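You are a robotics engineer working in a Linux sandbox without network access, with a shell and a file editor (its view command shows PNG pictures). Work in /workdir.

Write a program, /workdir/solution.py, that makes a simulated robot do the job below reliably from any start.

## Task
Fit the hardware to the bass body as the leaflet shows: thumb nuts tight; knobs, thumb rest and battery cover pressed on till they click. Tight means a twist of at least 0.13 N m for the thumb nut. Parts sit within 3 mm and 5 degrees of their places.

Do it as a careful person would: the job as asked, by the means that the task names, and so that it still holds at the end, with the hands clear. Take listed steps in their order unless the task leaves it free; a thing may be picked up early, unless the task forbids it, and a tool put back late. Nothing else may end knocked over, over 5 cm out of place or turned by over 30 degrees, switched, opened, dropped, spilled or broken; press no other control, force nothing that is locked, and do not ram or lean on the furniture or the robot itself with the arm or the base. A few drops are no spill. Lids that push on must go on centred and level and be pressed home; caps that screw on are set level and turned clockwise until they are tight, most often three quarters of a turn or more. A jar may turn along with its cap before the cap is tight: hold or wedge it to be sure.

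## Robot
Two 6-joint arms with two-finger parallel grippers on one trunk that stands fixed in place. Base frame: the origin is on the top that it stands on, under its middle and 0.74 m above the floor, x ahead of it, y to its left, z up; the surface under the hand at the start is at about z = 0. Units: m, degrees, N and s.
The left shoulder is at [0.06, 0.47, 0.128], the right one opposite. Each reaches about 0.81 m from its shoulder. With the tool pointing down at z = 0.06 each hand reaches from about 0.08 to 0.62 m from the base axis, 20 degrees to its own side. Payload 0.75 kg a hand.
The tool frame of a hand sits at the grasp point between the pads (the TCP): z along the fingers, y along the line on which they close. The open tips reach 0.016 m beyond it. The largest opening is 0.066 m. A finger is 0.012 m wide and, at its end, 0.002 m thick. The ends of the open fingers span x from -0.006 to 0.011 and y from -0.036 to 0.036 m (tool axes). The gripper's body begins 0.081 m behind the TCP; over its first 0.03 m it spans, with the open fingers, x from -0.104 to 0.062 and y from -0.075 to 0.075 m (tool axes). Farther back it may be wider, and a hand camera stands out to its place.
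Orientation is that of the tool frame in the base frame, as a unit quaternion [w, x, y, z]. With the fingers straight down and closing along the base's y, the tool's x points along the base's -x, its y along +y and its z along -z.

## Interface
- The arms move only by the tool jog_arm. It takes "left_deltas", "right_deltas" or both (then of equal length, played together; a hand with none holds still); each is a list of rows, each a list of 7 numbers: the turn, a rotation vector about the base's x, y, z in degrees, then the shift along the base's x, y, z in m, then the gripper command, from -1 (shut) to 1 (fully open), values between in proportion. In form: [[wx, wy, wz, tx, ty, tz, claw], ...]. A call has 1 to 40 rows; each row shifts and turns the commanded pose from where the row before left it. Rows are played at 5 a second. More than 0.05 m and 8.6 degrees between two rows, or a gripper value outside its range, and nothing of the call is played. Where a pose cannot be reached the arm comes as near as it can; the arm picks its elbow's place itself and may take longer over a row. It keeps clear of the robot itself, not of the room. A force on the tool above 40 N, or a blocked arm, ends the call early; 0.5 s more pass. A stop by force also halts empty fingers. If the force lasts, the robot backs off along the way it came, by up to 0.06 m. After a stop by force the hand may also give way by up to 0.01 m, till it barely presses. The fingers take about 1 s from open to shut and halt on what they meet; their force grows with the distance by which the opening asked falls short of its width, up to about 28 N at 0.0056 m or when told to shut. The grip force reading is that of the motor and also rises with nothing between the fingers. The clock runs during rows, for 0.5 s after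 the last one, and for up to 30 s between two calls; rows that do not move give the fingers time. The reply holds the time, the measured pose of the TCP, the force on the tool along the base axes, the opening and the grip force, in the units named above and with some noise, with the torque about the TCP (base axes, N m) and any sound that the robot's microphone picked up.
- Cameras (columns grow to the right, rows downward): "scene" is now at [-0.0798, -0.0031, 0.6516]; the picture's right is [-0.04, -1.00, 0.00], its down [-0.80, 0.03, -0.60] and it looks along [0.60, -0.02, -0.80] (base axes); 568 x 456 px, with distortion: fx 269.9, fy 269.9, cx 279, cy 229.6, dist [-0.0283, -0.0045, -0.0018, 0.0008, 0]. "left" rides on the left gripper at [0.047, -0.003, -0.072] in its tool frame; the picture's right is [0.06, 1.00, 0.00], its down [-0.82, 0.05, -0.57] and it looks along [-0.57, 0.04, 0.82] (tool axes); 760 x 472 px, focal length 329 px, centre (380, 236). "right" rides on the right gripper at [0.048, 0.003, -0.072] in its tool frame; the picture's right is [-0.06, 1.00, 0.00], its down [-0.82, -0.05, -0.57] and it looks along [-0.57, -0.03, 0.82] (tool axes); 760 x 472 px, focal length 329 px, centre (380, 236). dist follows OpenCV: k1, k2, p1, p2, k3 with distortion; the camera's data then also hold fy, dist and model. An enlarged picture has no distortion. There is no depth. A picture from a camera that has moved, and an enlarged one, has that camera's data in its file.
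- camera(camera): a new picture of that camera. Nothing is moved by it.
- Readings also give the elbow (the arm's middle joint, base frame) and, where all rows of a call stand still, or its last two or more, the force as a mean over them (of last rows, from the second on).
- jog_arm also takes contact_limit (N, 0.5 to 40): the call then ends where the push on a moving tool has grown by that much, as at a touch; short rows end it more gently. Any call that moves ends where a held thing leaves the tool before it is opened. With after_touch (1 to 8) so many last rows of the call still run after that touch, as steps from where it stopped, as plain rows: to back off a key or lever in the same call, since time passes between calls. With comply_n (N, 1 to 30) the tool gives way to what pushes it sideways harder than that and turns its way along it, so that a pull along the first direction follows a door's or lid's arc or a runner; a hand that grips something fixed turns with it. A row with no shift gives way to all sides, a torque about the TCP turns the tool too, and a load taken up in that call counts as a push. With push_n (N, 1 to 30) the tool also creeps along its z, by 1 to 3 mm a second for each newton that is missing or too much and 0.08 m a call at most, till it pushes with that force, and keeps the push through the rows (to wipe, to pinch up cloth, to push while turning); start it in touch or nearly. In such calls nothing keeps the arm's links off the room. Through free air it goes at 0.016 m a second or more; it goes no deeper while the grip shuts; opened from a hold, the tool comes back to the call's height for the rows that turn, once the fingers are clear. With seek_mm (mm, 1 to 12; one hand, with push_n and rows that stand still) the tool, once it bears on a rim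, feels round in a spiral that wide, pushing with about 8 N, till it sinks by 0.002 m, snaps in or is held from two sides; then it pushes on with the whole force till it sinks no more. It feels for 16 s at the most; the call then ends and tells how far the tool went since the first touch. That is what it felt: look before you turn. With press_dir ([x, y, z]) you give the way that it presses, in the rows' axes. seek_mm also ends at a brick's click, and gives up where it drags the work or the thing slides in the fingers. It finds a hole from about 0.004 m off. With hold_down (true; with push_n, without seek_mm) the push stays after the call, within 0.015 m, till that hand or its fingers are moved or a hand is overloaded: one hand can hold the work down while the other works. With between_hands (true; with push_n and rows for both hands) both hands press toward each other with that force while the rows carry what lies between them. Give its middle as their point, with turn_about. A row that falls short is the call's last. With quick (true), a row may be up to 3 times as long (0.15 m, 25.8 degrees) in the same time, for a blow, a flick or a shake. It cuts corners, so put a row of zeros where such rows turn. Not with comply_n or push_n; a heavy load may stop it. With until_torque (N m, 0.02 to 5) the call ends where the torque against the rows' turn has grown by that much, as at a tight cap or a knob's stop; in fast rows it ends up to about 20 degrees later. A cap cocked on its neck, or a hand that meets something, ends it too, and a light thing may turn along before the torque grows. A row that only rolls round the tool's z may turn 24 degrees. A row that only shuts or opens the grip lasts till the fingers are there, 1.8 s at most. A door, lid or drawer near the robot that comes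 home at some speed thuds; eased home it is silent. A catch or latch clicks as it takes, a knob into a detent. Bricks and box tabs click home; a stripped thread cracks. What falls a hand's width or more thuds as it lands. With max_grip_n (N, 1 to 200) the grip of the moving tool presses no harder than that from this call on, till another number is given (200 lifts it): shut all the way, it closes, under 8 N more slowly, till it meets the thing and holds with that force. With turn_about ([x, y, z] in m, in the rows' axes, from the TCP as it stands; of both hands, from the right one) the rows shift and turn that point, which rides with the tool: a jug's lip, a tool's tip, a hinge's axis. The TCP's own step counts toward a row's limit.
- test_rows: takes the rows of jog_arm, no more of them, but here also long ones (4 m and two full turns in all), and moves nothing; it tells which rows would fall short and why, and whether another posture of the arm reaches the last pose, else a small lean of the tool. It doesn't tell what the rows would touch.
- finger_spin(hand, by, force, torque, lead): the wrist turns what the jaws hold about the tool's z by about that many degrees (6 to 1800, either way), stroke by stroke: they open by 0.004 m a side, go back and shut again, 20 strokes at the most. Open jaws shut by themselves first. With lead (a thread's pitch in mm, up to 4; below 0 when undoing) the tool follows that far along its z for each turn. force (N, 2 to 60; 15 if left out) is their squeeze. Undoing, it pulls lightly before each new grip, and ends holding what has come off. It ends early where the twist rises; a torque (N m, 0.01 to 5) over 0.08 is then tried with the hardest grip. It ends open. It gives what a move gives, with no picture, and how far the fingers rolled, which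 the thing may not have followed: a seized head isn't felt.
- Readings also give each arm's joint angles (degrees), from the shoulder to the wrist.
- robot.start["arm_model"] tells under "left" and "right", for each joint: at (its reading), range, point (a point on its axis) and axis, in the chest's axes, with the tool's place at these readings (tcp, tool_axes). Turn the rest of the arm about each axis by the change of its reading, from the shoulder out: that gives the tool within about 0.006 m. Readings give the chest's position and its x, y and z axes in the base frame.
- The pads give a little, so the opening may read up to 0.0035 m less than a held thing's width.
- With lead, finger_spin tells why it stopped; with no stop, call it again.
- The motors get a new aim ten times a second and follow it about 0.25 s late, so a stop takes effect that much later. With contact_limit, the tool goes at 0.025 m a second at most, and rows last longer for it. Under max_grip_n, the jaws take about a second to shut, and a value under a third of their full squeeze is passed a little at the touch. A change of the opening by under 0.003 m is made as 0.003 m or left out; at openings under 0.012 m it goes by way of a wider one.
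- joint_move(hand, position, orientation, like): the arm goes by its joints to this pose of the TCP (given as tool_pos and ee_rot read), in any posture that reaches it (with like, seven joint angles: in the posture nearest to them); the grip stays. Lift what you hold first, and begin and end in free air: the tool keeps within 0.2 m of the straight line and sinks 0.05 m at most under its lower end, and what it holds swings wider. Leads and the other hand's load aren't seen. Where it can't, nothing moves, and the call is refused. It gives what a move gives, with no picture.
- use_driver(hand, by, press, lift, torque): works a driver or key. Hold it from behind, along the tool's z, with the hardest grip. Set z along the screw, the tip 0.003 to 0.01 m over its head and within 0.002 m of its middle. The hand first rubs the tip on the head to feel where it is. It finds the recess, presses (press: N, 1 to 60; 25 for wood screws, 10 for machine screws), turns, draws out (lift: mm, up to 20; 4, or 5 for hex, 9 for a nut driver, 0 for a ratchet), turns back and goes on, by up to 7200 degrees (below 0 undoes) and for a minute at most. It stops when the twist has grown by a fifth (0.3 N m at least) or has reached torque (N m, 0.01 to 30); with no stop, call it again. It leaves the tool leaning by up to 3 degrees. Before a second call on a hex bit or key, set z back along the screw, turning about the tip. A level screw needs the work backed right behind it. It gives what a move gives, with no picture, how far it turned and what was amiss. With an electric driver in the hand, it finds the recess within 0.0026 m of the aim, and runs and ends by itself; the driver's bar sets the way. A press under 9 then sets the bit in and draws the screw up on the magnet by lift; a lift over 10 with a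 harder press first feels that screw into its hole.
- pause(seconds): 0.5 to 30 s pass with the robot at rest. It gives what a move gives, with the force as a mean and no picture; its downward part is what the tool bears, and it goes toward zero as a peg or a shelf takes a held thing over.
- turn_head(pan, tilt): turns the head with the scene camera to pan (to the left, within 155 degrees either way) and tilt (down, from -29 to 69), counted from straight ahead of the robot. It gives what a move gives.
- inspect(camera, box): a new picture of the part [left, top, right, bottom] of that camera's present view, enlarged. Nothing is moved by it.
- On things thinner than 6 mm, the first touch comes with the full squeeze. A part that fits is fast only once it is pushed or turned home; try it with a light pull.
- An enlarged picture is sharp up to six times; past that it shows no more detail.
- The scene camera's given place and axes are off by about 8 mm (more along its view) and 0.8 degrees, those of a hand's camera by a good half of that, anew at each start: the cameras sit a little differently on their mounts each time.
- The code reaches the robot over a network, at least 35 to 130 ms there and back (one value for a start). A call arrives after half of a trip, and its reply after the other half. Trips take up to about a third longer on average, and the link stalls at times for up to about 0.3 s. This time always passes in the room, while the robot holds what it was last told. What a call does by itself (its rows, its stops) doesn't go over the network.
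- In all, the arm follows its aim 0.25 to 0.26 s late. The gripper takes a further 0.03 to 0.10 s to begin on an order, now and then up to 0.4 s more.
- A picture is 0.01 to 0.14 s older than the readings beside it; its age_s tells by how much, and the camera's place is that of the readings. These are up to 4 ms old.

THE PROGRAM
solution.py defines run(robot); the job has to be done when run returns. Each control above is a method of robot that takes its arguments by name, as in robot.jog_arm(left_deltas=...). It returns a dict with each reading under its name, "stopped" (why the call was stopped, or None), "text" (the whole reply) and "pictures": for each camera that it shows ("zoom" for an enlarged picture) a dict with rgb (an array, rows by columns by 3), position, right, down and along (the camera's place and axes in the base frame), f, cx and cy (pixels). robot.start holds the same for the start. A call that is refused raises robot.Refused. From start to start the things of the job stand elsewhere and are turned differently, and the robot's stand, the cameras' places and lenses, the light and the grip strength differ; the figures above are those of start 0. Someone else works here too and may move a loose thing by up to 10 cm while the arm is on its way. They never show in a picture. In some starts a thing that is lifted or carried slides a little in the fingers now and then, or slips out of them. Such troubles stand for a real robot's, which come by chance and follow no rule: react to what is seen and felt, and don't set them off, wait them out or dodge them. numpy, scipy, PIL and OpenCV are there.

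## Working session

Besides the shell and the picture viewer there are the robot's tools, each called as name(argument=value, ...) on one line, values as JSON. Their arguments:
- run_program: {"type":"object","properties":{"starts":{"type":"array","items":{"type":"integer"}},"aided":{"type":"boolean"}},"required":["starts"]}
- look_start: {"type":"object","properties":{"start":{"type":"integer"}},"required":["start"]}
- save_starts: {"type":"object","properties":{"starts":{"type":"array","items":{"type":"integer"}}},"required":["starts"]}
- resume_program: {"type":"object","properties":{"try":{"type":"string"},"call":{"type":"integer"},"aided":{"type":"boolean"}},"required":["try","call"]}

Start 0 reads:
time: 0.0
left_tool_pos: [0.3282, 0.134, 0.2654]
left_ee_rot: [-0.003, 0.0, 1.0, 0.004]
left_contact_force: [-0.2, 0.3, -0.3]
left_ft_torque: [0.0, -0.04, -0.02]
left_grip_width: 0.0659
left_gripper_force: 0.1
left_joint angles: [51.4, 16.0, 0.0, 61.5, 0.1, 103.3, 51.4]
left_elbow: [0.1469, 0.3609, 0.4]
right_tool_pos: [0.3228, -0.1455, 0.2246]
right_ee_rot: [-0.003, 0.0, 1.0, -0.004]
right_contact_force: [0.3, 0.6, -0.1]
right_ft_torque: [-0.02, -0.01, -0.01]
right_grip_width: 0.0659
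right_gripper_force: 0.0
right_joint angles: [51.0, 11.9, 0.0, 75.3, 0.0, 93.5, 50.9]
right_elbow: [0.136, -0.377, 0.409]
chest position: [0.0002, -0.0001, 0.1279]
chest axes: [[1.0, 0.0004, 0.0], [-0.0004, 1.0, 0.0], [0.0, 0.0, 1.0]]
head pan, tilt: [-2.2, 53.2]
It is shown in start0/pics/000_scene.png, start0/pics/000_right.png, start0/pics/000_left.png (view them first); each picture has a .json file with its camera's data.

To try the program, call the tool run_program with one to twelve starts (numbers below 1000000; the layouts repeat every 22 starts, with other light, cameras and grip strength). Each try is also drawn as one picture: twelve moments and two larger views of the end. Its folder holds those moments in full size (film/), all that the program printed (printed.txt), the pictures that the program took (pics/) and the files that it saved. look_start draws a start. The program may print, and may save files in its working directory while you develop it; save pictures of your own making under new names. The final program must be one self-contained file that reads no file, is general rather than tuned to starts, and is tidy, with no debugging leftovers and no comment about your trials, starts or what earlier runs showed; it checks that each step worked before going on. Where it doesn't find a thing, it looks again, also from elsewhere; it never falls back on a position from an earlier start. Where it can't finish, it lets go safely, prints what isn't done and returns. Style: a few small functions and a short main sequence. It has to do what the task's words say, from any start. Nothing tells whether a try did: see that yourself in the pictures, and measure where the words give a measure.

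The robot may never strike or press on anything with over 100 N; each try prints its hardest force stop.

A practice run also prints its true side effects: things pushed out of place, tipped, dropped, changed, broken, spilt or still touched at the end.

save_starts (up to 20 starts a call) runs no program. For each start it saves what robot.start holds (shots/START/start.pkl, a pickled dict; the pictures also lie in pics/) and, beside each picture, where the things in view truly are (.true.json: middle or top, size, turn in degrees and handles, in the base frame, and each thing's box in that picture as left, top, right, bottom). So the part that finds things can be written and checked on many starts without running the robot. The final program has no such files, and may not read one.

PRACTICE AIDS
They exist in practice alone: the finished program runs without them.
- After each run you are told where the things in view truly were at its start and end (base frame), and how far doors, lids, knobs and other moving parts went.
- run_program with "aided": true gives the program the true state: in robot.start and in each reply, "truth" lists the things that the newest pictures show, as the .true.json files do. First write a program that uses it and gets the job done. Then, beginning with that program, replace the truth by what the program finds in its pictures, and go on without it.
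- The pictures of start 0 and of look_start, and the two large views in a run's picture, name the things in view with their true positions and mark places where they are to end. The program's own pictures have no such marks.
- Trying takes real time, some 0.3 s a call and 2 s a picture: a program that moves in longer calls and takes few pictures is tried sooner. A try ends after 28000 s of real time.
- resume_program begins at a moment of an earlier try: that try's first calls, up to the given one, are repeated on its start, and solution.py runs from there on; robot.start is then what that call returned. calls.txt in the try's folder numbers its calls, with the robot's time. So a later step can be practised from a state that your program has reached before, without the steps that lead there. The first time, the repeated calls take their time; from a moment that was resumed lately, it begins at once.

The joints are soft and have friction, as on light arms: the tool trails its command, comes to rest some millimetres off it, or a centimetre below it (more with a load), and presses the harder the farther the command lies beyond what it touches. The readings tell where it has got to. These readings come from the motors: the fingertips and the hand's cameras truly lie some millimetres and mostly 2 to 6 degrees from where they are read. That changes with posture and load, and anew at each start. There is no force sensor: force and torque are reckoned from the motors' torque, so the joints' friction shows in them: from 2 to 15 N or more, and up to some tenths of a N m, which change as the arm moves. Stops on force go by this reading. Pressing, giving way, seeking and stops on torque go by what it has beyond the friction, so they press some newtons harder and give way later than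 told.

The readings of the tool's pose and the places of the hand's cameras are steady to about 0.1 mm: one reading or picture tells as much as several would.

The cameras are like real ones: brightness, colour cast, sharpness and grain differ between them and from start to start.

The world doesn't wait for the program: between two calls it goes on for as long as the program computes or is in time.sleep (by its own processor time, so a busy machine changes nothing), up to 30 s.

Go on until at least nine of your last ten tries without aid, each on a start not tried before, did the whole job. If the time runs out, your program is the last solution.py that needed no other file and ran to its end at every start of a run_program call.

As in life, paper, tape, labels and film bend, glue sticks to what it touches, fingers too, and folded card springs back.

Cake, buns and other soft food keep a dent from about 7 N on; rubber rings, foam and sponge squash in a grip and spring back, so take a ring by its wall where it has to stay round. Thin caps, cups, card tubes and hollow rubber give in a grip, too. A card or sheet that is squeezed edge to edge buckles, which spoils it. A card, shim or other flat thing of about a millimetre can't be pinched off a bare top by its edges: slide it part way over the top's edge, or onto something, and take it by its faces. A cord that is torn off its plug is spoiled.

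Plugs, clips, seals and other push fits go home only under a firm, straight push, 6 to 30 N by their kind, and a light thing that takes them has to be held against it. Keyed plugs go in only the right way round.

```bash
cd /workdir; ls -laR . | head -50; cat start0/pics/*.json; nproc; python3 -V
```

```text
.:
total 16
drwxr-xr-x  4 agent agent 4096 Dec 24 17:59 .
drwxr-xr-x 22 root  root  4096 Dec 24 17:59 ..
drwxr-xr-x  2 agent agent 4096 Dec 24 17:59 pics
drwxr-xr-x  3 agent agent 4096 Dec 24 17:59 start0

./pics:
total 8
drwxr-xr-x 2 agent agent 4096 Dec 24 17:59 .
drwxr-xr-x 4 agent agent 4096 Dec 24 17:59 ..

./start0:
total 12
drwxr-xr-x 3 agent agent 4096 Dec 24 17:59 .
drwxr-xr-x 4 agent agent 4096 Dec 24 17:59 ..
drwxr-xr-x 2 agent agent 4096 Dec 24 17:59 pics

./start0/pics:
total 1336
drwxr-xr-x 2 agent agent   4096 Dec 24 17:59 .
drwxr-xr-x 3 agent agent   4096 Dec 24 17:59 ..
-rw-r--r-- 1 agent agent    195 Jan  1  1970 000_left.json
-rw-r--r-- 1 agent agent 443670 Jan  1  1970 000_left.png
-rw-r--r-- 1 agent agent    201 Jan  1  1970 000_right.json
-rw-r--r-- 1 agent agent 529547 Jan  1  1970 000_right.png
-rw-r--r-- 1 agent agent    279 Jan  1  1970 000_scene.json
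-rw-r--r-- 1 agent agent 366709 Jan  1  1970 000_scene.png
{"position": [0.2805, 0.1298, 0.3374], "right": [-0.06, 0.9981, 0.0076], "down": [0.8202, 0.0449, 0.5704], "along": [0.569, 0.0404, -0.8214], "f": 329.3, "cx": 380.0, "cy": 236.0, "age_s": 0.038}{"position": [0.2764, -0.1412, 0.2955], "right": [0.0596, 0.9982, -0.0108], "down": [0.8197, -0.0427, 0.5712], "along": [0.5697, -0.0429, -0.8207], "f": 329.3, "cx": 380.0, "cy": 236.0, "age_s": 0.047}{"position": [-0.0798, -0.0031, 0.6516], "right": [-0.038, -0.9993, 0.0], "down": [-0.7997, 0.0304, -0.5996], "along": [0.5992, -0.0228, -0.8003], "f": 269.9, "cx": 279.0, "cy": 229.6, "fy": 269.9, "dist": [-0.0283, -0.0045, -0.0018, 0.0008, 0], "model": "radial", "age_s": 0.03}2
Python 3.13.15
```

View /workdir/start0/pics/000_scene.png

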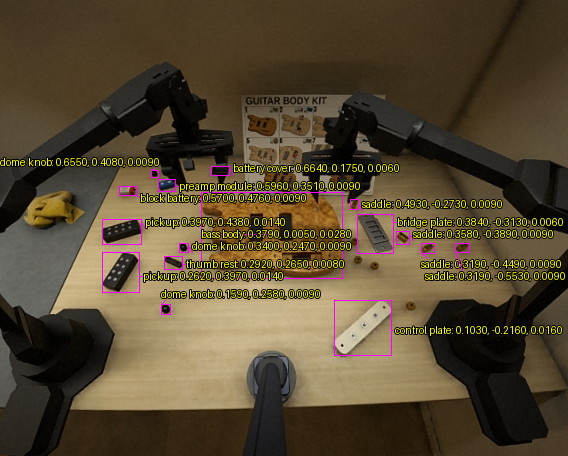

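View /workdir/start0/pics/000_right.png

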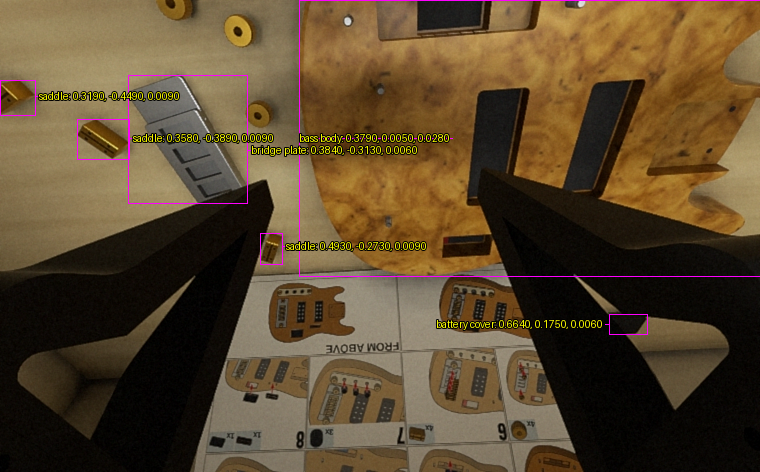

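View /workdir/start0/pics/000_left.png

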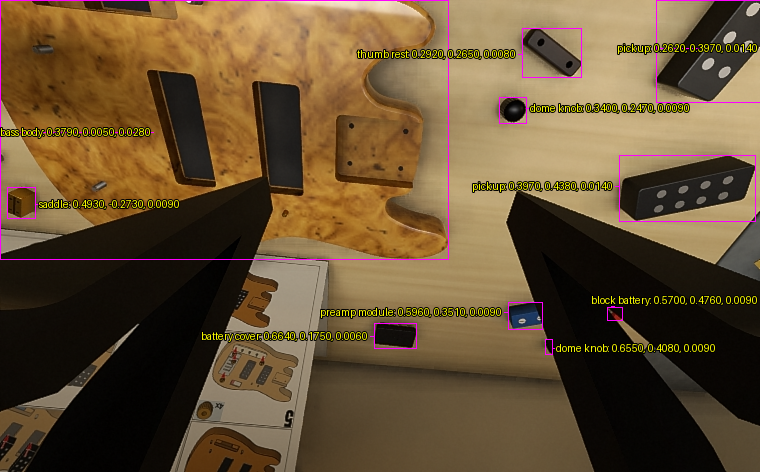

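save_starts(starts=[0,1,2,3,4,5,6,7,8,9,10,11,12,13,14,15,16,17,18,19])

```text
shots/0: start.pkl, pics/000_scene.true.json, pics/000_right.true.json, pics/000_left.true.json
shots/1: start.pkl, pics/000_scene.true.json, pics/000_right.true.json, pics/000_left.true.json
shots/2: start.pkl, pics/000_scene.true.json, pics/000_right.true.json, pics/000_left.true.json
shots/3: start.pkl, pics/000_scene.true.json, pics/000_right.true.json, pics/000_left.true.json
shots/4: start.pkl, pics/000_scene.true.json, pics/000_right.true.json, pics/000_left.true.json
shots/5: start.pkl, pics/000_scene.true.json, pics/000_right.true.json, pics/000_left.true.json
shots/6: start.pkl, pics/000_scene.true.json, pics/000_right.true.json, pics/000_left.true.json
shots/7: start.pkl, pics/000_scene.true.json, pics/000_right.true.json, pics/000_left.true.json
shots/8: start.pkl, pics/000_scene.true.json, pics/000_right.true.json, pics/000_left.true.json
shots/9: start.pkl, pics/000_scene.true.json, pics/000_right.true.json, pics/000_left.true.json
shots/10: start.pkl, pics/000_scene.true.json, pics/000_right.true.json, pics/000_left.true.json
shots/11: start.pkl, pics/000_scene.true.json, pics/000_right.true.json, pics/000_left.true.json
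shots/12: start.pkl, pics/000_scene.true.json, pics/000_right.true.json, pics/000_left.true.json
shots/13: start.pkl, pics/000_scene.true.json, pics/000_right.true.json, pics/000_left.true.json
shots/14: start.pkl, pics/000_scene.true.json, pics/000_right.true.json, pics/000_left.true.json
shots/15: start.pkl, pics/000_scene.true.json, pics/000_right.true.json, pics/000_left.true.json
shots/16: start.pkl, pics/000_scene.true.json, pics/000_right.true.json, pics/000_left.true.json
shots/17: start.pkl, pics/000_scene.true.json, pics/000_right.true.json, pics/000_left.true.json
shots/18: start.pkl, pics/000_scene.true.json, pics/000_right.true.json, pics/000_left.true.json
shots/19: start.pkl, pics/000_scene.true.json, pics/000_right.true.json, pics/000_left.true.json
```

```bash
cd /workdir; ls shots/0 shots/0/pics; cat shots/0/pics/000_scene.true.json; echo; python3 -c "
import pickle
s=pickle.load(open('shots/0/start.pkl','rb'))
for k,v in s.items():
    if k=='pictures':
        for c,p in v.items(): print(c,{a:(b if a!='rgb' else b.shape) for a,b in p.items()})
    else: print(k,':',v)
"; pip list 2>/dev/null
```

```text
shots/0:
pics
start.pkl

shots/0/pics:
000_left.json
000_left.png
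000_left.true.json
000_right.json
000_right.png
000_right.true.json
000_scene.json
000_scene.png
000_scene.true.json
{"time_s": 0.0, "things": [{"name": "bass body", "centre": [0.379, 0.005, 0.028], "size": [0.413, 0.284, 0.056], "yaw": -90.0, "tilt": 0, "foot_top_z": [0.0, 0.056], "box": [201, 192, 342, 278]}, {"name": "pickup", "centre": [0.262, 0.397, 0.014], "size": [0.038, 0.1, 0.028], "yaw": -105.0, "tilt": 0, "foot_top_z": [0.0, 0.028], "box": [102, 252, 139, 292]}, {"name": "pickup", "centre": [0.397, 0.438, 0.014], "size": [0.038, 0.1, 0.028], "yaw": 21.0, "tilt": 0, "foot_top_z": [0.0, 0.028], "box": [102, 219, 141, 244]}, {"name": "preamp module", "centre": [0.596, 0.351, 0.009], "size": [0.05, 0.026, 0.018], "yaw": -68.0, "tilt": 0, "foot_top_z": [0.0, 0.018], "box": [158, 179, 175, 191]}, {"name": "block battery", "centre": [0.57, 0.476, 0.009], "size": [0.048, 0.026, 0.018], "yaw": -88.0, "tilt": 0, "foot_top_z": [0.0, 0.018], "box": [119, 186, 136, 195]}, {"name": "bridge plate", "centre": [0.384, -0.313, 0.006], "size": [0.052, 0.138, 0.012], "yaw": -78.0, "tilt": 0, "foot_top_z": [0.0, 0.012], "box": [357, 214, 393, 253]}, {"name": "saddle", "centre": [0.358, -0.389, 0.009], "size": [0.03, 0.014, 0.017], "yaw": -141.0, "tilt": 0, "foot_top_z": [0.0, 0.017], "box": [396, 231, 409, 244]}, {"name": "saddle", "centre": [0.319, -0.449, 0.009], "size": [0.03, 0.014, 0.017], "yaw": -68.0, "tilt": 0, "foot_top_z": [0.0, 0.017], "box": [421, 243, 434, 253]}, {"name": "saddle", "centre": [0.493, -0.273, 0.009], "size": [0.03, 0.014, 0.017], "yaw": 152.0, "tilt": 0, "foot_top_z": [0.0, 0.017], "box": [350, 199, 358, 209]}, {"name": "saddle", "centre": [0.319, -0.553, 0.009], "size": [0.03, 0.014, 0.017], "yaw": 113.0, "tilt": 0, "foot_top_z": [0.0, 0.017], "box": [455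, 243, 469, 252]}, {"name": "control plate", "centre": [0.103, -0.216, 0.016], "size": [0.17, 0.038, 0.032], "yaw": -54.0, "tilt": 0, "foot_top_z": [0.0, 0.033], "box": [334, 300, 391, 355]}, {"name": "battery cover", "centre": [0.664, 0.175, 0.006], "size": [0.058, 0.036, 0.012], "yaw": 88.0, "tilt": 0, "foot_top_z": [0.0, 0.013], "box": [211, 166, 229, 175]}, {"name": "thumb rest", "centre": [0.292, 0.265, 0.008], "size": [0.052, 0.014, 0.015], "yaw": -115.0, "tilt": 0, "foot_top_z": [0.0, 0.015], "box": [164, 256, 182, 269]}, {"name": "dome knob", "centre": [0.159, 0.258, 0.009], "size": [0.02, 0.019, 0.018], "yaw": 24.0, "tilt": 0, "foot_top_z": [0.0, 0.018], "box": [161, 304, 170, 314]}, {"name": "dome knob", "centre": [0.34, 0.247, 0.009], "size": [0.02, 0.019, 0.018], "yaw": -77.0, "tilt": 0, "foot_top_z": [0.0, 0.018], "box": [179, 243, 188, 252]}, {"name": "dome knob", "centre": [0.655, 0.408, 0.009], "size": [0.02, 0.019, 0.018], "yaw": 101.0, "tilt": 0, "foot_top_z": [0.0, 0.018], "box": [151, 170, 158, 177]}]}
stopped : None
text : time: 0.0
left_tool_pos: [0.3282, 0.134, 0.2654]
left_ee_rot: [-0.003, 0.0, 1.0, 0.004]
left_contact_force: [-0.2, 0.3, -0.3]
left_ft_torque: [0.0, -0.04, -0.02]
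left_grip_width: 0.0659
left_gripper_force: 0.1
left_joint angles: [51.4, 16.0, 0.0, 61.5, 0.1, 103.3, 51.4]
left_elbow: [0.1469, 0.3609, 0.4]
right_tool_pos: [0.3228, -0.1455, 0.2246]
right_ee_rot: [-0.003, 0.0, 1.0, -0.004]
right_contact_force: [0.3, 0.6, -0.1]
right_ft_torque: [-0.02, -0.01, -0.01]
right_grip_width: 0.0659
right_gripper_force: 0.0
right_joint angles: [51.0, 11.9, 0.0, 75.3, 0.0, 93.5, 50.9]
right_elbow: [0.136, -0.377, 0.409]
chest position: [0.0002, -0.0001, 0.1279]
chest axes: [[1.0, 0.0004, 0.0], [-0.0004, 1.0, 0.0], [0.0, 0.0, 1.0]]
head pan, tilt: [-2.2, 53.2]
time : 0.0
left_tool_pos : [0.3282, 0.134, 0.2654]
left_ee_rot : [-0.003, 0.0, 1.0, 0.004]
left_contact_force : [-0.2, 0.3, -0.3]
left_ft_torque : [0.0, -0.04, -0.02]
left_grip_width : 0.0659
left_gripper_force : 0.1
left_joint angles : [51.4, 16.0, 0.0, 61.5, 0.1, 103.3, 51.4]
left_elbow : [0.1469, 0.3609, 0.4]
right_tool_pos : [0.3228, -0.1455, 0.2246]
right_ee_rot : [-0.003, 0.0, 1.0, -0.004]
right_contact_force : [0.3, 0.6, -0.1]
right_ft_torque : [-0.02, -0.01, -0.01]
right_grip_width : 0.0659
right_gripper_force : 0.0
right_joint angles : [51.0, 11.9, 0.0, 75.3, 0.0, 93.5, 50.9]
right_elbow : [0.136, -0.377, 0.409]
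chest position : [0.0002, -0.0001, 0.1279]
chest axes : [[1.0, 0.0004, 0.0], [-0.0004, 1.0, 0.0], [0.0, 0.0, 1.0]]
head pan, tilt : [-2.2, 53.2]
scene {'position': array([-0.0798, -0.0031,  0.6516]), 'right': array([-0.038 , -0.9993,  0.    ]), 'down': array([-0.7997,  0.0304, -0.5996]), 'along': array([ 0.5992, -0.0228, -0.8003]), 'f': 269.9, 'cx': 279.0, 'cy': 229.6, 'fy': 269.9, 'dist': array([-0.0283, -0.0045, -0.0018,  0.0008,  0.    ]), 'model': 'radial', 'age_s': 0.03, 'rgb': (456, 568, 3)}
right {'position': array([ 0.2764, -0.1412,  0.2955]), 'right': array([ 0.0596,  0.9982, -0.0108]), 'down': array([ 0.8197, -0.0427,  0.5712]), 'along': array([ 0.5697, -0.0429, -0.8207]), 'f': 329.3, 'cx': 380.0, 'cy': 236.0, 'age_s': 0.047, 'rgb': (472, 760, 3)}
left {'position': array([0.2805, 0.1298, 0.3374]), 'right': array([-0.06  ,  0.9981,  0.0076]), 'down': array([0.8202, 0.0449, 0.5704]), 'along': array([ 0.569 ,  0.0404, -0.8214]), 'f': 329.3, 'cx': 380.0, 'cy': 236.0, 'age_s': 0.038, 'rgb': (472, 760, 3)}
arm_model : {'left': {'at': [51.39, 15.98, 0.0, 61.49, 0.05, 103.26, 51.36], 'range': [[-175.0, 175.0], [-104.0, 70.0], [0.0, 0.0], [2.0, 178.0], [-175.0, 175.0], [-105.0, 126.0], [-175.0, 175.0]], 'point': [[0.06, 0.47, -0.048], [0.06, 0.47, 0.0], [0.06, 0.47, 0.0], [0.1473, 0.3607, 0.272], [0.2691, 0.2082, 0.3154], [0.33, 0.1319, 0.3371], [0.3291, 0.1329, 0.2324]], 'axis': [[0.0, 0.0, -1.0], [0.7814, 0.6241, 0.0], [0.0, 0.0, 0.0], [0.7814, 0.6241, 0.0], [-0.6092, 0.7628, -0.217], [0.7815, 0.6239, -0.0009], [0.0086, -0.0093, 0.9999]], 'slides': [False, False, False, False, False, False, False], 'tcp': [0.3284, 0.1338, 0.1374], 'tool_axes': [[-1.0, -0.0002, 0.0078], [-0.0001, 1.0, 0.0093], [-0.0078, 0.0093, -0.9999]]}, 'right': {'at': [50.97, 11.87, 0.0, 75.3, 0.04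, 93.49, 50.91], 'range': [[-175.0, 175.0], [-104.0, 70.0], [0.0, 0.0], [2.0, 178.0], [-175.0, 175.0], [-105.0, 126.0], [-175.0, 175.0]], 'point': [[0.06, -0.47, -0.048], [0.06, -0.47, 0.0], [0.06, -0.47, 0.0], [0.1356, -0.3768, 0.2814], [0.2614, -0.2216, 0.2912], [0.3243, -0.144, 0.2962], [0.3234, -0.145, 0.1914]], 'axis': [[0.0, 0.0, 1.0], [-0.7768, 0.6298, 0.0], [0.0, 0.0, 0.0], [-0.7768, 0.6298, 0.0], [0.629, 0.7758, 0.0493], [-0.7768, 0.6297, 0.0006], [-0.0078, -0.0086, -0.9999]], 'slides': [False, False, False, False, False, False, False], 'tcp': [0.3228, -0.1458, 0.0964], 'tool_axes': [[-1.0, -0.0003, 0.007], [-0.0003, 1.0, -0.0086], [-0.007, -0.0086, -0.9999]]}}
```

```bash
cd /workdir; python3 -c "
from PIL import Image
for k in range(0,20,6):
    W=Image.new('RGB',(568*3,456*2))
    for i in range(6):
        if k+i<20: W.paste(Image.open(f'shots/{k+i}/pics/000_scene.png'),((i%3)*568,(i//3)*456))
    W.save(f'/tmp/m{k}.png')
"
```

```text
(no output)
```

View /tmp/m0.png

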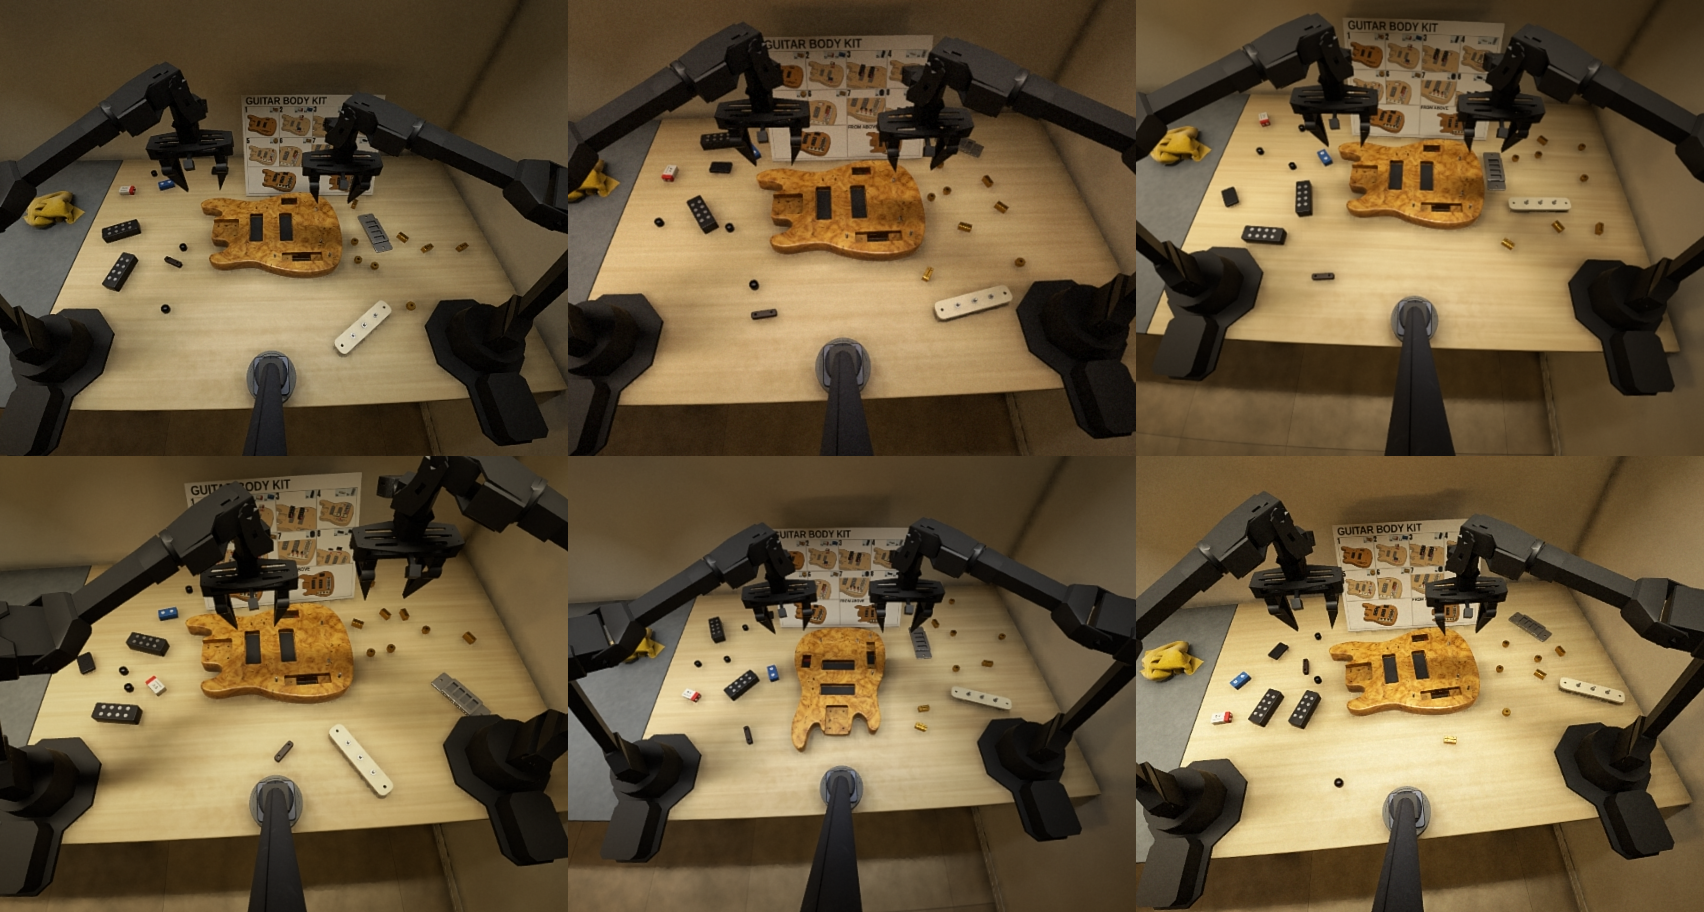

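```bash
cd /workdir; cat > solution.py <<'EOF'
import numpy as np, pickle
from PIL import Image
def run(robot):
    rows_l=[[0,0,0,-0.01,0.03,0.0,1]]*8
    rows_r=[[0,0,0,-0.01,-0.03,0.0,1]]*8
    r=robot.jog_arm(left_deltas=rows_l,right_deltas=rows_r)
    print(r['text']); print(r.keys(), r['pictures'].keys())
    r=robot.camera(camera='scene')
    print(r['text']); print(r.keys())
    r=robot.inspect(camera='scene',box=[235,88,395,200])
    print(r['text']); print({k:(v if k!='rgb' else v.shape) for k,v in r['pictures']['zoom'].items()})
    for box in ([238,100,318,165],[310,100,390,165],[238,135,318,200],[310,135,390,200],[190,180,350,290],[330,190,480,320],[95,160,240,320]):
        r=robot.inspect(camera='scene',box=box)
    print(r.get('truth'))
EOF
```

```text
(no output)
```

run_program(starts=[0], aided=true)

```text
start 0: the program ran to its end; ended at 3 s after 10 calls; force stops 0; side effects: none; picture: runs/002_start0/film.png
truly, at the start (base frame, m): bass body middle [0.379, 0.005, 0.028], turned -90.0 degrees; pickup middle [0.262, 0.397, 0.014], turned -105.0 degrees; pickup middle [0.397, 0.438, 0.014], turned 21.0 degrees; preamp module middle [0.596, 0.351, 0.009], turned -68.0 degrees; block battery middle [0.57, 0.476, 0.009], turned -88.0 degrees; bridge plate middle [0.384, -0.313, 0.006], turned -78.0 degrees; saddle middle [0.358, -0.389, 0.009], turned -141.0 degrees; saddle middle [0.319, -0.449, 0.009], turned -68.0 degrees; saddle middle [0.493, -0.273, 0.009], turned 152.0 degrees; saddle middle [0.319, -0.553, 0.009], turned 113.0 degrees; control plate middle [0.103, -0.216, 0.016], turned -54.0 degrees; battery cover middle [0.664, 0.175, 0.006], turned 88.0 degrees; thumb rest middle [0.292, 0.265, 0.008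], turned -115.0 degrees; dome knob middle [0.159, 0.258, 0.009], turned 24.0 degrees; dome knob middle [0.34, 0.247, 0.009], turned -77.0 degrees; dome knob middle [0.655, 0.408, 0.009], turned 101.0 degrees
truly, at the end (base frame, m): bass body middle [0.379, 0.005, 0.028], turned -90.0 degrees; pickup middle [0.262, 0.397, 0.014], turned -105.0 degrees; pickup middle [0.397, 0.438, 0.014], turned 21.0 degrees; preamp module middle [0.596, 0.351, 0.009], turned -68.0 degrees; block battery middle [0.57, 0.476, 0.009], turned -88.0 degrees; bridge plate middle [0.384, -0.313, 0.006], turned -78.0 degrees; saddle middle [0.358, -0.389, 0.009], turned -141.0 degrees; saddle middle [0.319, -0.449, 0.009], turned -68.0 degrees; saddle middle [0.493, -0.273, 0.009], turned 152.0 degrees; saddle middle [0.319, -0.553, 0.009], turned 113.0 degrees; control plate middle [0.103, -0.216, 0.016], turned -54.0 degrees; battery cover middle [0.664, 0.175, 0.006], turned 88.0 degrees; thumb rest middle [0.292, 0.265, 0.008], turned -115.0 degrees; dome knob middle [0.159, 0.258, 0.009], turned 24.0 degrees; dome knob middle [0.34, 0.247, 0.009], turned -77.0 degrees; dome knob middle [0.655, 0.408, 0.009], turned 101.0 degrees
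ts own
{'position': array([-0.0798, -0.0031,  0.6516]), 'right': array([-0.0383, -0.9993,  0.    ]), 'down': array([-0.7997,  0.0307, -0.5996]), 'along': array([ 0.5991, -0.023 , -0.8003]), 'f': 948.2, 'cx': 155.9, 'cy': 529.7, 'age_s': 0.049, 'rgb': (453, 568, 3)}
[{'name': 'bass body', 'centre': [0.379, 0.005, 0.028], 'size': [0.413, 0.284, 0.056], 'yaw': -90.0, 'tilt': 0, 'foot_top_z': [0.0, 0.056]}, {'name': 'pickup', 'centre': [0.262, 0.397, 0.014], 'size': [0.038, 0.1, 0.028], 'yaw': -105.0, 'tilt': 0, 'foot_top_z': [0.0, 0.028]}, {'name': 'pickup', 'centre': [0.397, 0.438, 0.014], 'size': [0.038, 0.1, 0.028], 'yaw': 21.0, 'tilt': 0, 'foot_top_z': [0.0, 0.028]}, {'name': 'preamp module', 'centre': [0.596, 0.351, 0.009], 'size': [0.05, 0.026, 0.018], 'yaw': -68.0, 'tilt': 0, 'foot_top_z': [0.0, 0.018]}, {'name': 'block battery', 'centre': [0.57, 0.476, 0.009], 'size': [0.048, 0.026, 0.018], 'yaw': -88.0, 'tilt': 0, 'foot_top_z': [0.0, 0.018]}, {'name': 'bridge plate', 'centre': [0.384, -0.313, 0.006], 'size': [0.052, 0.138, 0.012], 'yaw': -78.0, 'tilt': 0, 'foot_top_z': [0.0, 0.012]}, {'name': 'saddle', 'centre': [0.358, -0.389, 0.009], 'size': [0.03, 0.014, 0.017], 'yaw': -141.0, 'tilt': 0, 'foot_top_z': [0.0, 0.017]}, {'name': 'saddle', 'centre': [0.319, -0.449, 0.009], 'size': [0.03, 0.014, 0.017], 'yaw': -68.0, 'tilt': 0, 'foot_top_z': [0.0, 0.017]}, {'name': 'saddle', 'centre': [0.493, -0.273, 0.009], 'size': [0.03, 0.014, 0.017], 'yaw': 152.0, 'tilt': 0, 'foot_top_z': [0.0, 0.017]}, {'name': 'saddle', 'centre': [0.319, -0.553, 0.009], 'size': [0.03, 0.014, 0.017], 'yaw': 113.0, 'tilt': 0, 'foot_top_z': [0.0, 0.017]}, {'name': 'control plate', 'centre': [0.103, -0.216, 0.016], 'size': [0.17, 0.038, 0.032], 'yaw': -54.0, 'tilt': 0, 'foot_top_z': [0.0, 0.033]}, {'name':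 'battery cover', 'centre': [0.664, 0.175, 0.006], 'size': [0.058, 0.036, 0.012], 'yaw': 88.0, 'tilt': 0, 'foot_top_z': [0.0, 0.013]}, {'name': 'thumb rest', 'centre': [0.292, 0.265, 0.008], 'size': [0.052, 0.014, 0.015], 'yaw': -115.0, 'tilt': 0, 'foot_top_z': [0.0, 0.015]}, {'name': 'dome knob', 'centre': [0.159, 0.258, 0.009], 'size': [0.02, 0.019, 0.018], 'yaw': 24.0, 'tilt': 0, 'foot_top_z': [0.0, 0.018]}, {'name': 'dome knob', 'centre': [0.34, 0.247, 0.009], 'size': [0.02, 0.019, 0.018], 'yaw': -77.0, 'tilt': 0, 'foot_top_z': [0.0, 0.018]}, {'name': 'dome knob', 'centre': [0.655, 0.408, 0.009], 'size': [0.02, 0.019, 0.018], 'yaw': 101.0, 'tilt': 0, 'foot_top_z': [0.0, 0.018]}]
```

```bash
cd /workdir; ls -R runs/002_start0; head -c 3500 runs/002_start0/printed.txt; cat runs/002_start0/calls.txt
```

```text
runs/002_start0:
calls.txt
film
film.png
pics
printed.txt
solution.py

runs/002_start0/film:
00_0s.png
01_0s.png
02_0s.png
03_2s.png
04_2s.png
05_2s.png
06_2s.png
07_2s.png
08_2s.png
09_3s.png
10_3s.png
11_3s.png

runs/002_start0/pics:
000_left.json
000_left.png
000_right.json
000_right.png
000_scene.json
000_scene.png
002_scene.json
002_scene.png
003_zoom.json
003_zoom.png
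004_zoom.json
004_zoom.png
005_zoom.json
005_zoom.png
006_zoom.json
006_zoom.png
007_zoom.json
007_zoom.png
008_zoom.json
008_zoom.png
009_zoom.json
009_zoom.png
010_zoom.json
010_zoom.png
time: 2.2
left_tool_pos: [0.2504, 0.3713, 0.2694]
left_ee_rot: [-0.003, 0.001, 1.0, 0.0]
left_contact_force: [3.8, -1.6, 2.2]
left_ft_torque: [-0.05, -0.18, 0.04]
left_grip_width: 0.0659
left_gripper_force: 0.0
left_joint angles: [27.3, -26.6, 0.0, 107.8, 0.1, 99.1, 27.2]
left_elbow: [-0.012, 0.5071, 0.4232]
right_tool_pos: [0.2455, -0.3827, 0.2279]
right_ee_rot: [-0.005, -0.001, 1.0, 0.0]
right_contact_force: [5.1, 3.4, 3.1]
right_ft_torque: [0.08, -0.18, 0.0]
right_grip_width: 0.0659
right_gripper_force: 0.0
right_joint angles: [24.9, -28.9, 0.0, 117.3, 0.3, 92.1, 24.7]
right_elbow: [-0.024, -0.5089, 0.419]
left joints allow a turn about the tool's z of: [200.0, -140.0]
right joints allow a turn about the tool's z of: [150.0, -200.0]
chest position: [0.0002, -0.0001, 0.1279]
chest axes: [[1.0, 0.0, 0.0], [0.0, 1.0, 0.0], [0.0, 0.0, 1.0]]
head pan, tilt: [-2.2, 53.2]
dict_keys(['stopped', 'text', 'time', 'left_tool_pos', 'left_ee_rot', 'left_contact_force', 'left_ft_torque', 'left_grip_width', 'left_gripper_force', 'left_joint angles', 'left_elbow', 'right_tool_pos', 'right_ee_rot', 'right_contact_force', 'right_ft_torque', 'right_grip_width', 'right_gripper_force', 'right_joint angles', 'right_elbow', "left joints allow a turn about the tool's z of", "right joints allow a turn about the tool's z of", 'chest position', 'chest axes', 'head pan, tilt', 'truth', 'pictures']) dict_keys([])
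taken
dict_keys(['stopped', 'text', 'taken', 'truth', 'pictures'])
3.51 times; it has an f, cx and cy of its own
{'position': array([-0.0798, -0.0031,  0.6516]), 'right': array([-0.0383, -0.9993,  0.    ]), 'down': array([-0.7997,  0.0307, -0.5996]), 'along': array([ 0.5991, -0.023 , -0.8003]), 'f': 948.2, 'cx': 155.9, 'cy': 529.7, 'age_s': 0.049, 'rgb': (453, 568, 3)}
[{'name': 'bass body', 'centre': [0.379, 0.005, 0.028], 'size': [0.413, 0.284, 0.056], 'yaw': -90.0, 'tilt': 0, 'foot_top_z': [0.0, 0.056]}, {'name': 'pickup', 'centre': [0.262, 0.397, 0.014], 'size': [0.038, 0.1, 0.028], 'yaw': -105.0, 'tilt': 0, 'foot_top_z': [0.0, 0.028]}, {'name': 'pickup', 'centre': [0.397, 0.438, 0.014], 'size': [0.038, 0.1, 0.028], 'yaw': 21.0, 'tilt': 0, 'foot_top_z': [0.0, 0.028]}, {'name': 'preamp module', 'centre': [0.596, 0.351, 0.009], 'size': [0.05, 0.026, 0.018], 'yaw': -68.0, 'tilt': 0, 'foot_top_z': [0.0, 0.018]}, {'name': 'block battery', 'centre': [0.57, 0.476, 0.009], 'size': [0.048, 0.026, 0.018], 'yaw': -88.0, 'tilt': 0, 'foot_top_z': [0.0, 0.018]}, {'name': 'bridge plate', 'centre': [0.384, -0.313, 0.006], 'size': [0.052, 0.138, 0.012], 'yaw': -78.0, 'tilt': 0, 'foot_top_z': [0.0, 0.012]}, {'name': 'saddle', 'centre': [0.358, -0.389, 0.009], 'size': [0.03, 0.014, 0.017], 'yaw': -141.0, 'tilt': 0, 'foot_top_z': [0.0, 0.017]}, {'name': 'saddle', 'centre': [0.319, -0.449, 0.009], 'size': [0.03, 0.014, 0.017], 'yaw': -68.0, 'tilt': 0, 'foot_top_z': [0.0, 0.017]}, {'name': 'saddle', 'centre': [0.493, -0.273, 0.009], 'size': [0.03, 0.014, 0.017], 'yaw': 152.0, 'tilt': 0, 'foot_top_z': [0.0, 0.017]}, {'name': 'saddle', 'centre': [0.319, -0.553, 0.009], 'size': [0.03, 0.014, 0.017], 'yaw': 113.0, 'tilt': 0, 'foot_top_z': [0.0, 0.017]}, {'name': 'control plate', 'centre': [0.103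, -0.216, 0.016], 'size': [0.17, 0.038, 0.032], 'yaw': -54.0, 'tilt': 0, 'foot_top_z': [0.0, 0.033]}, {'name': 'battery cover', 'centre': [0.664, 0.175, 0.006], 'size': [0.058, 0.036, 0.012], 'yaw': 88.0, 'tilt': 0, 'foot_top_z': [0.0, 0.013]}, {'name': 'thumb rest', 'centre': [0.292, 1 2.2 s jog_arm
2 2.3 s camera
3 2.4 s inspect
4 2.5 s inspect
5 2.6 s inspect
6 2.7 s inspect
7 2.8 s inspect
8 2.9 s inspect
9 3.0 s inspect
10 3.1 s inspect
```

```bash
cd /workdir/runs/002_start0/pics; python3 -c "
from PIL import Image
W=Image.new('RGB',(568*2,456*2))
for i in range(4):
    W.paste(Image.open(f'00{4+i}_zoom.png'),((i%2)*568,(i//2)*456))
W=W.resize((1704,1368),Image.LANCZOS)
W.save('/tmp/a.png')
W=Image.new('RGB',(568*2,456*2))
for i,n in enumerate(['003','008','009','010']):
    W.paste(Image.open(f'{n}_zoom.png'),((i%2)*568,(i//2)*456))
W=W.resize((1704,1368),Image.LANCZOS)
W.save('/tmp/b.png')
"
```

```text
(no output)
```

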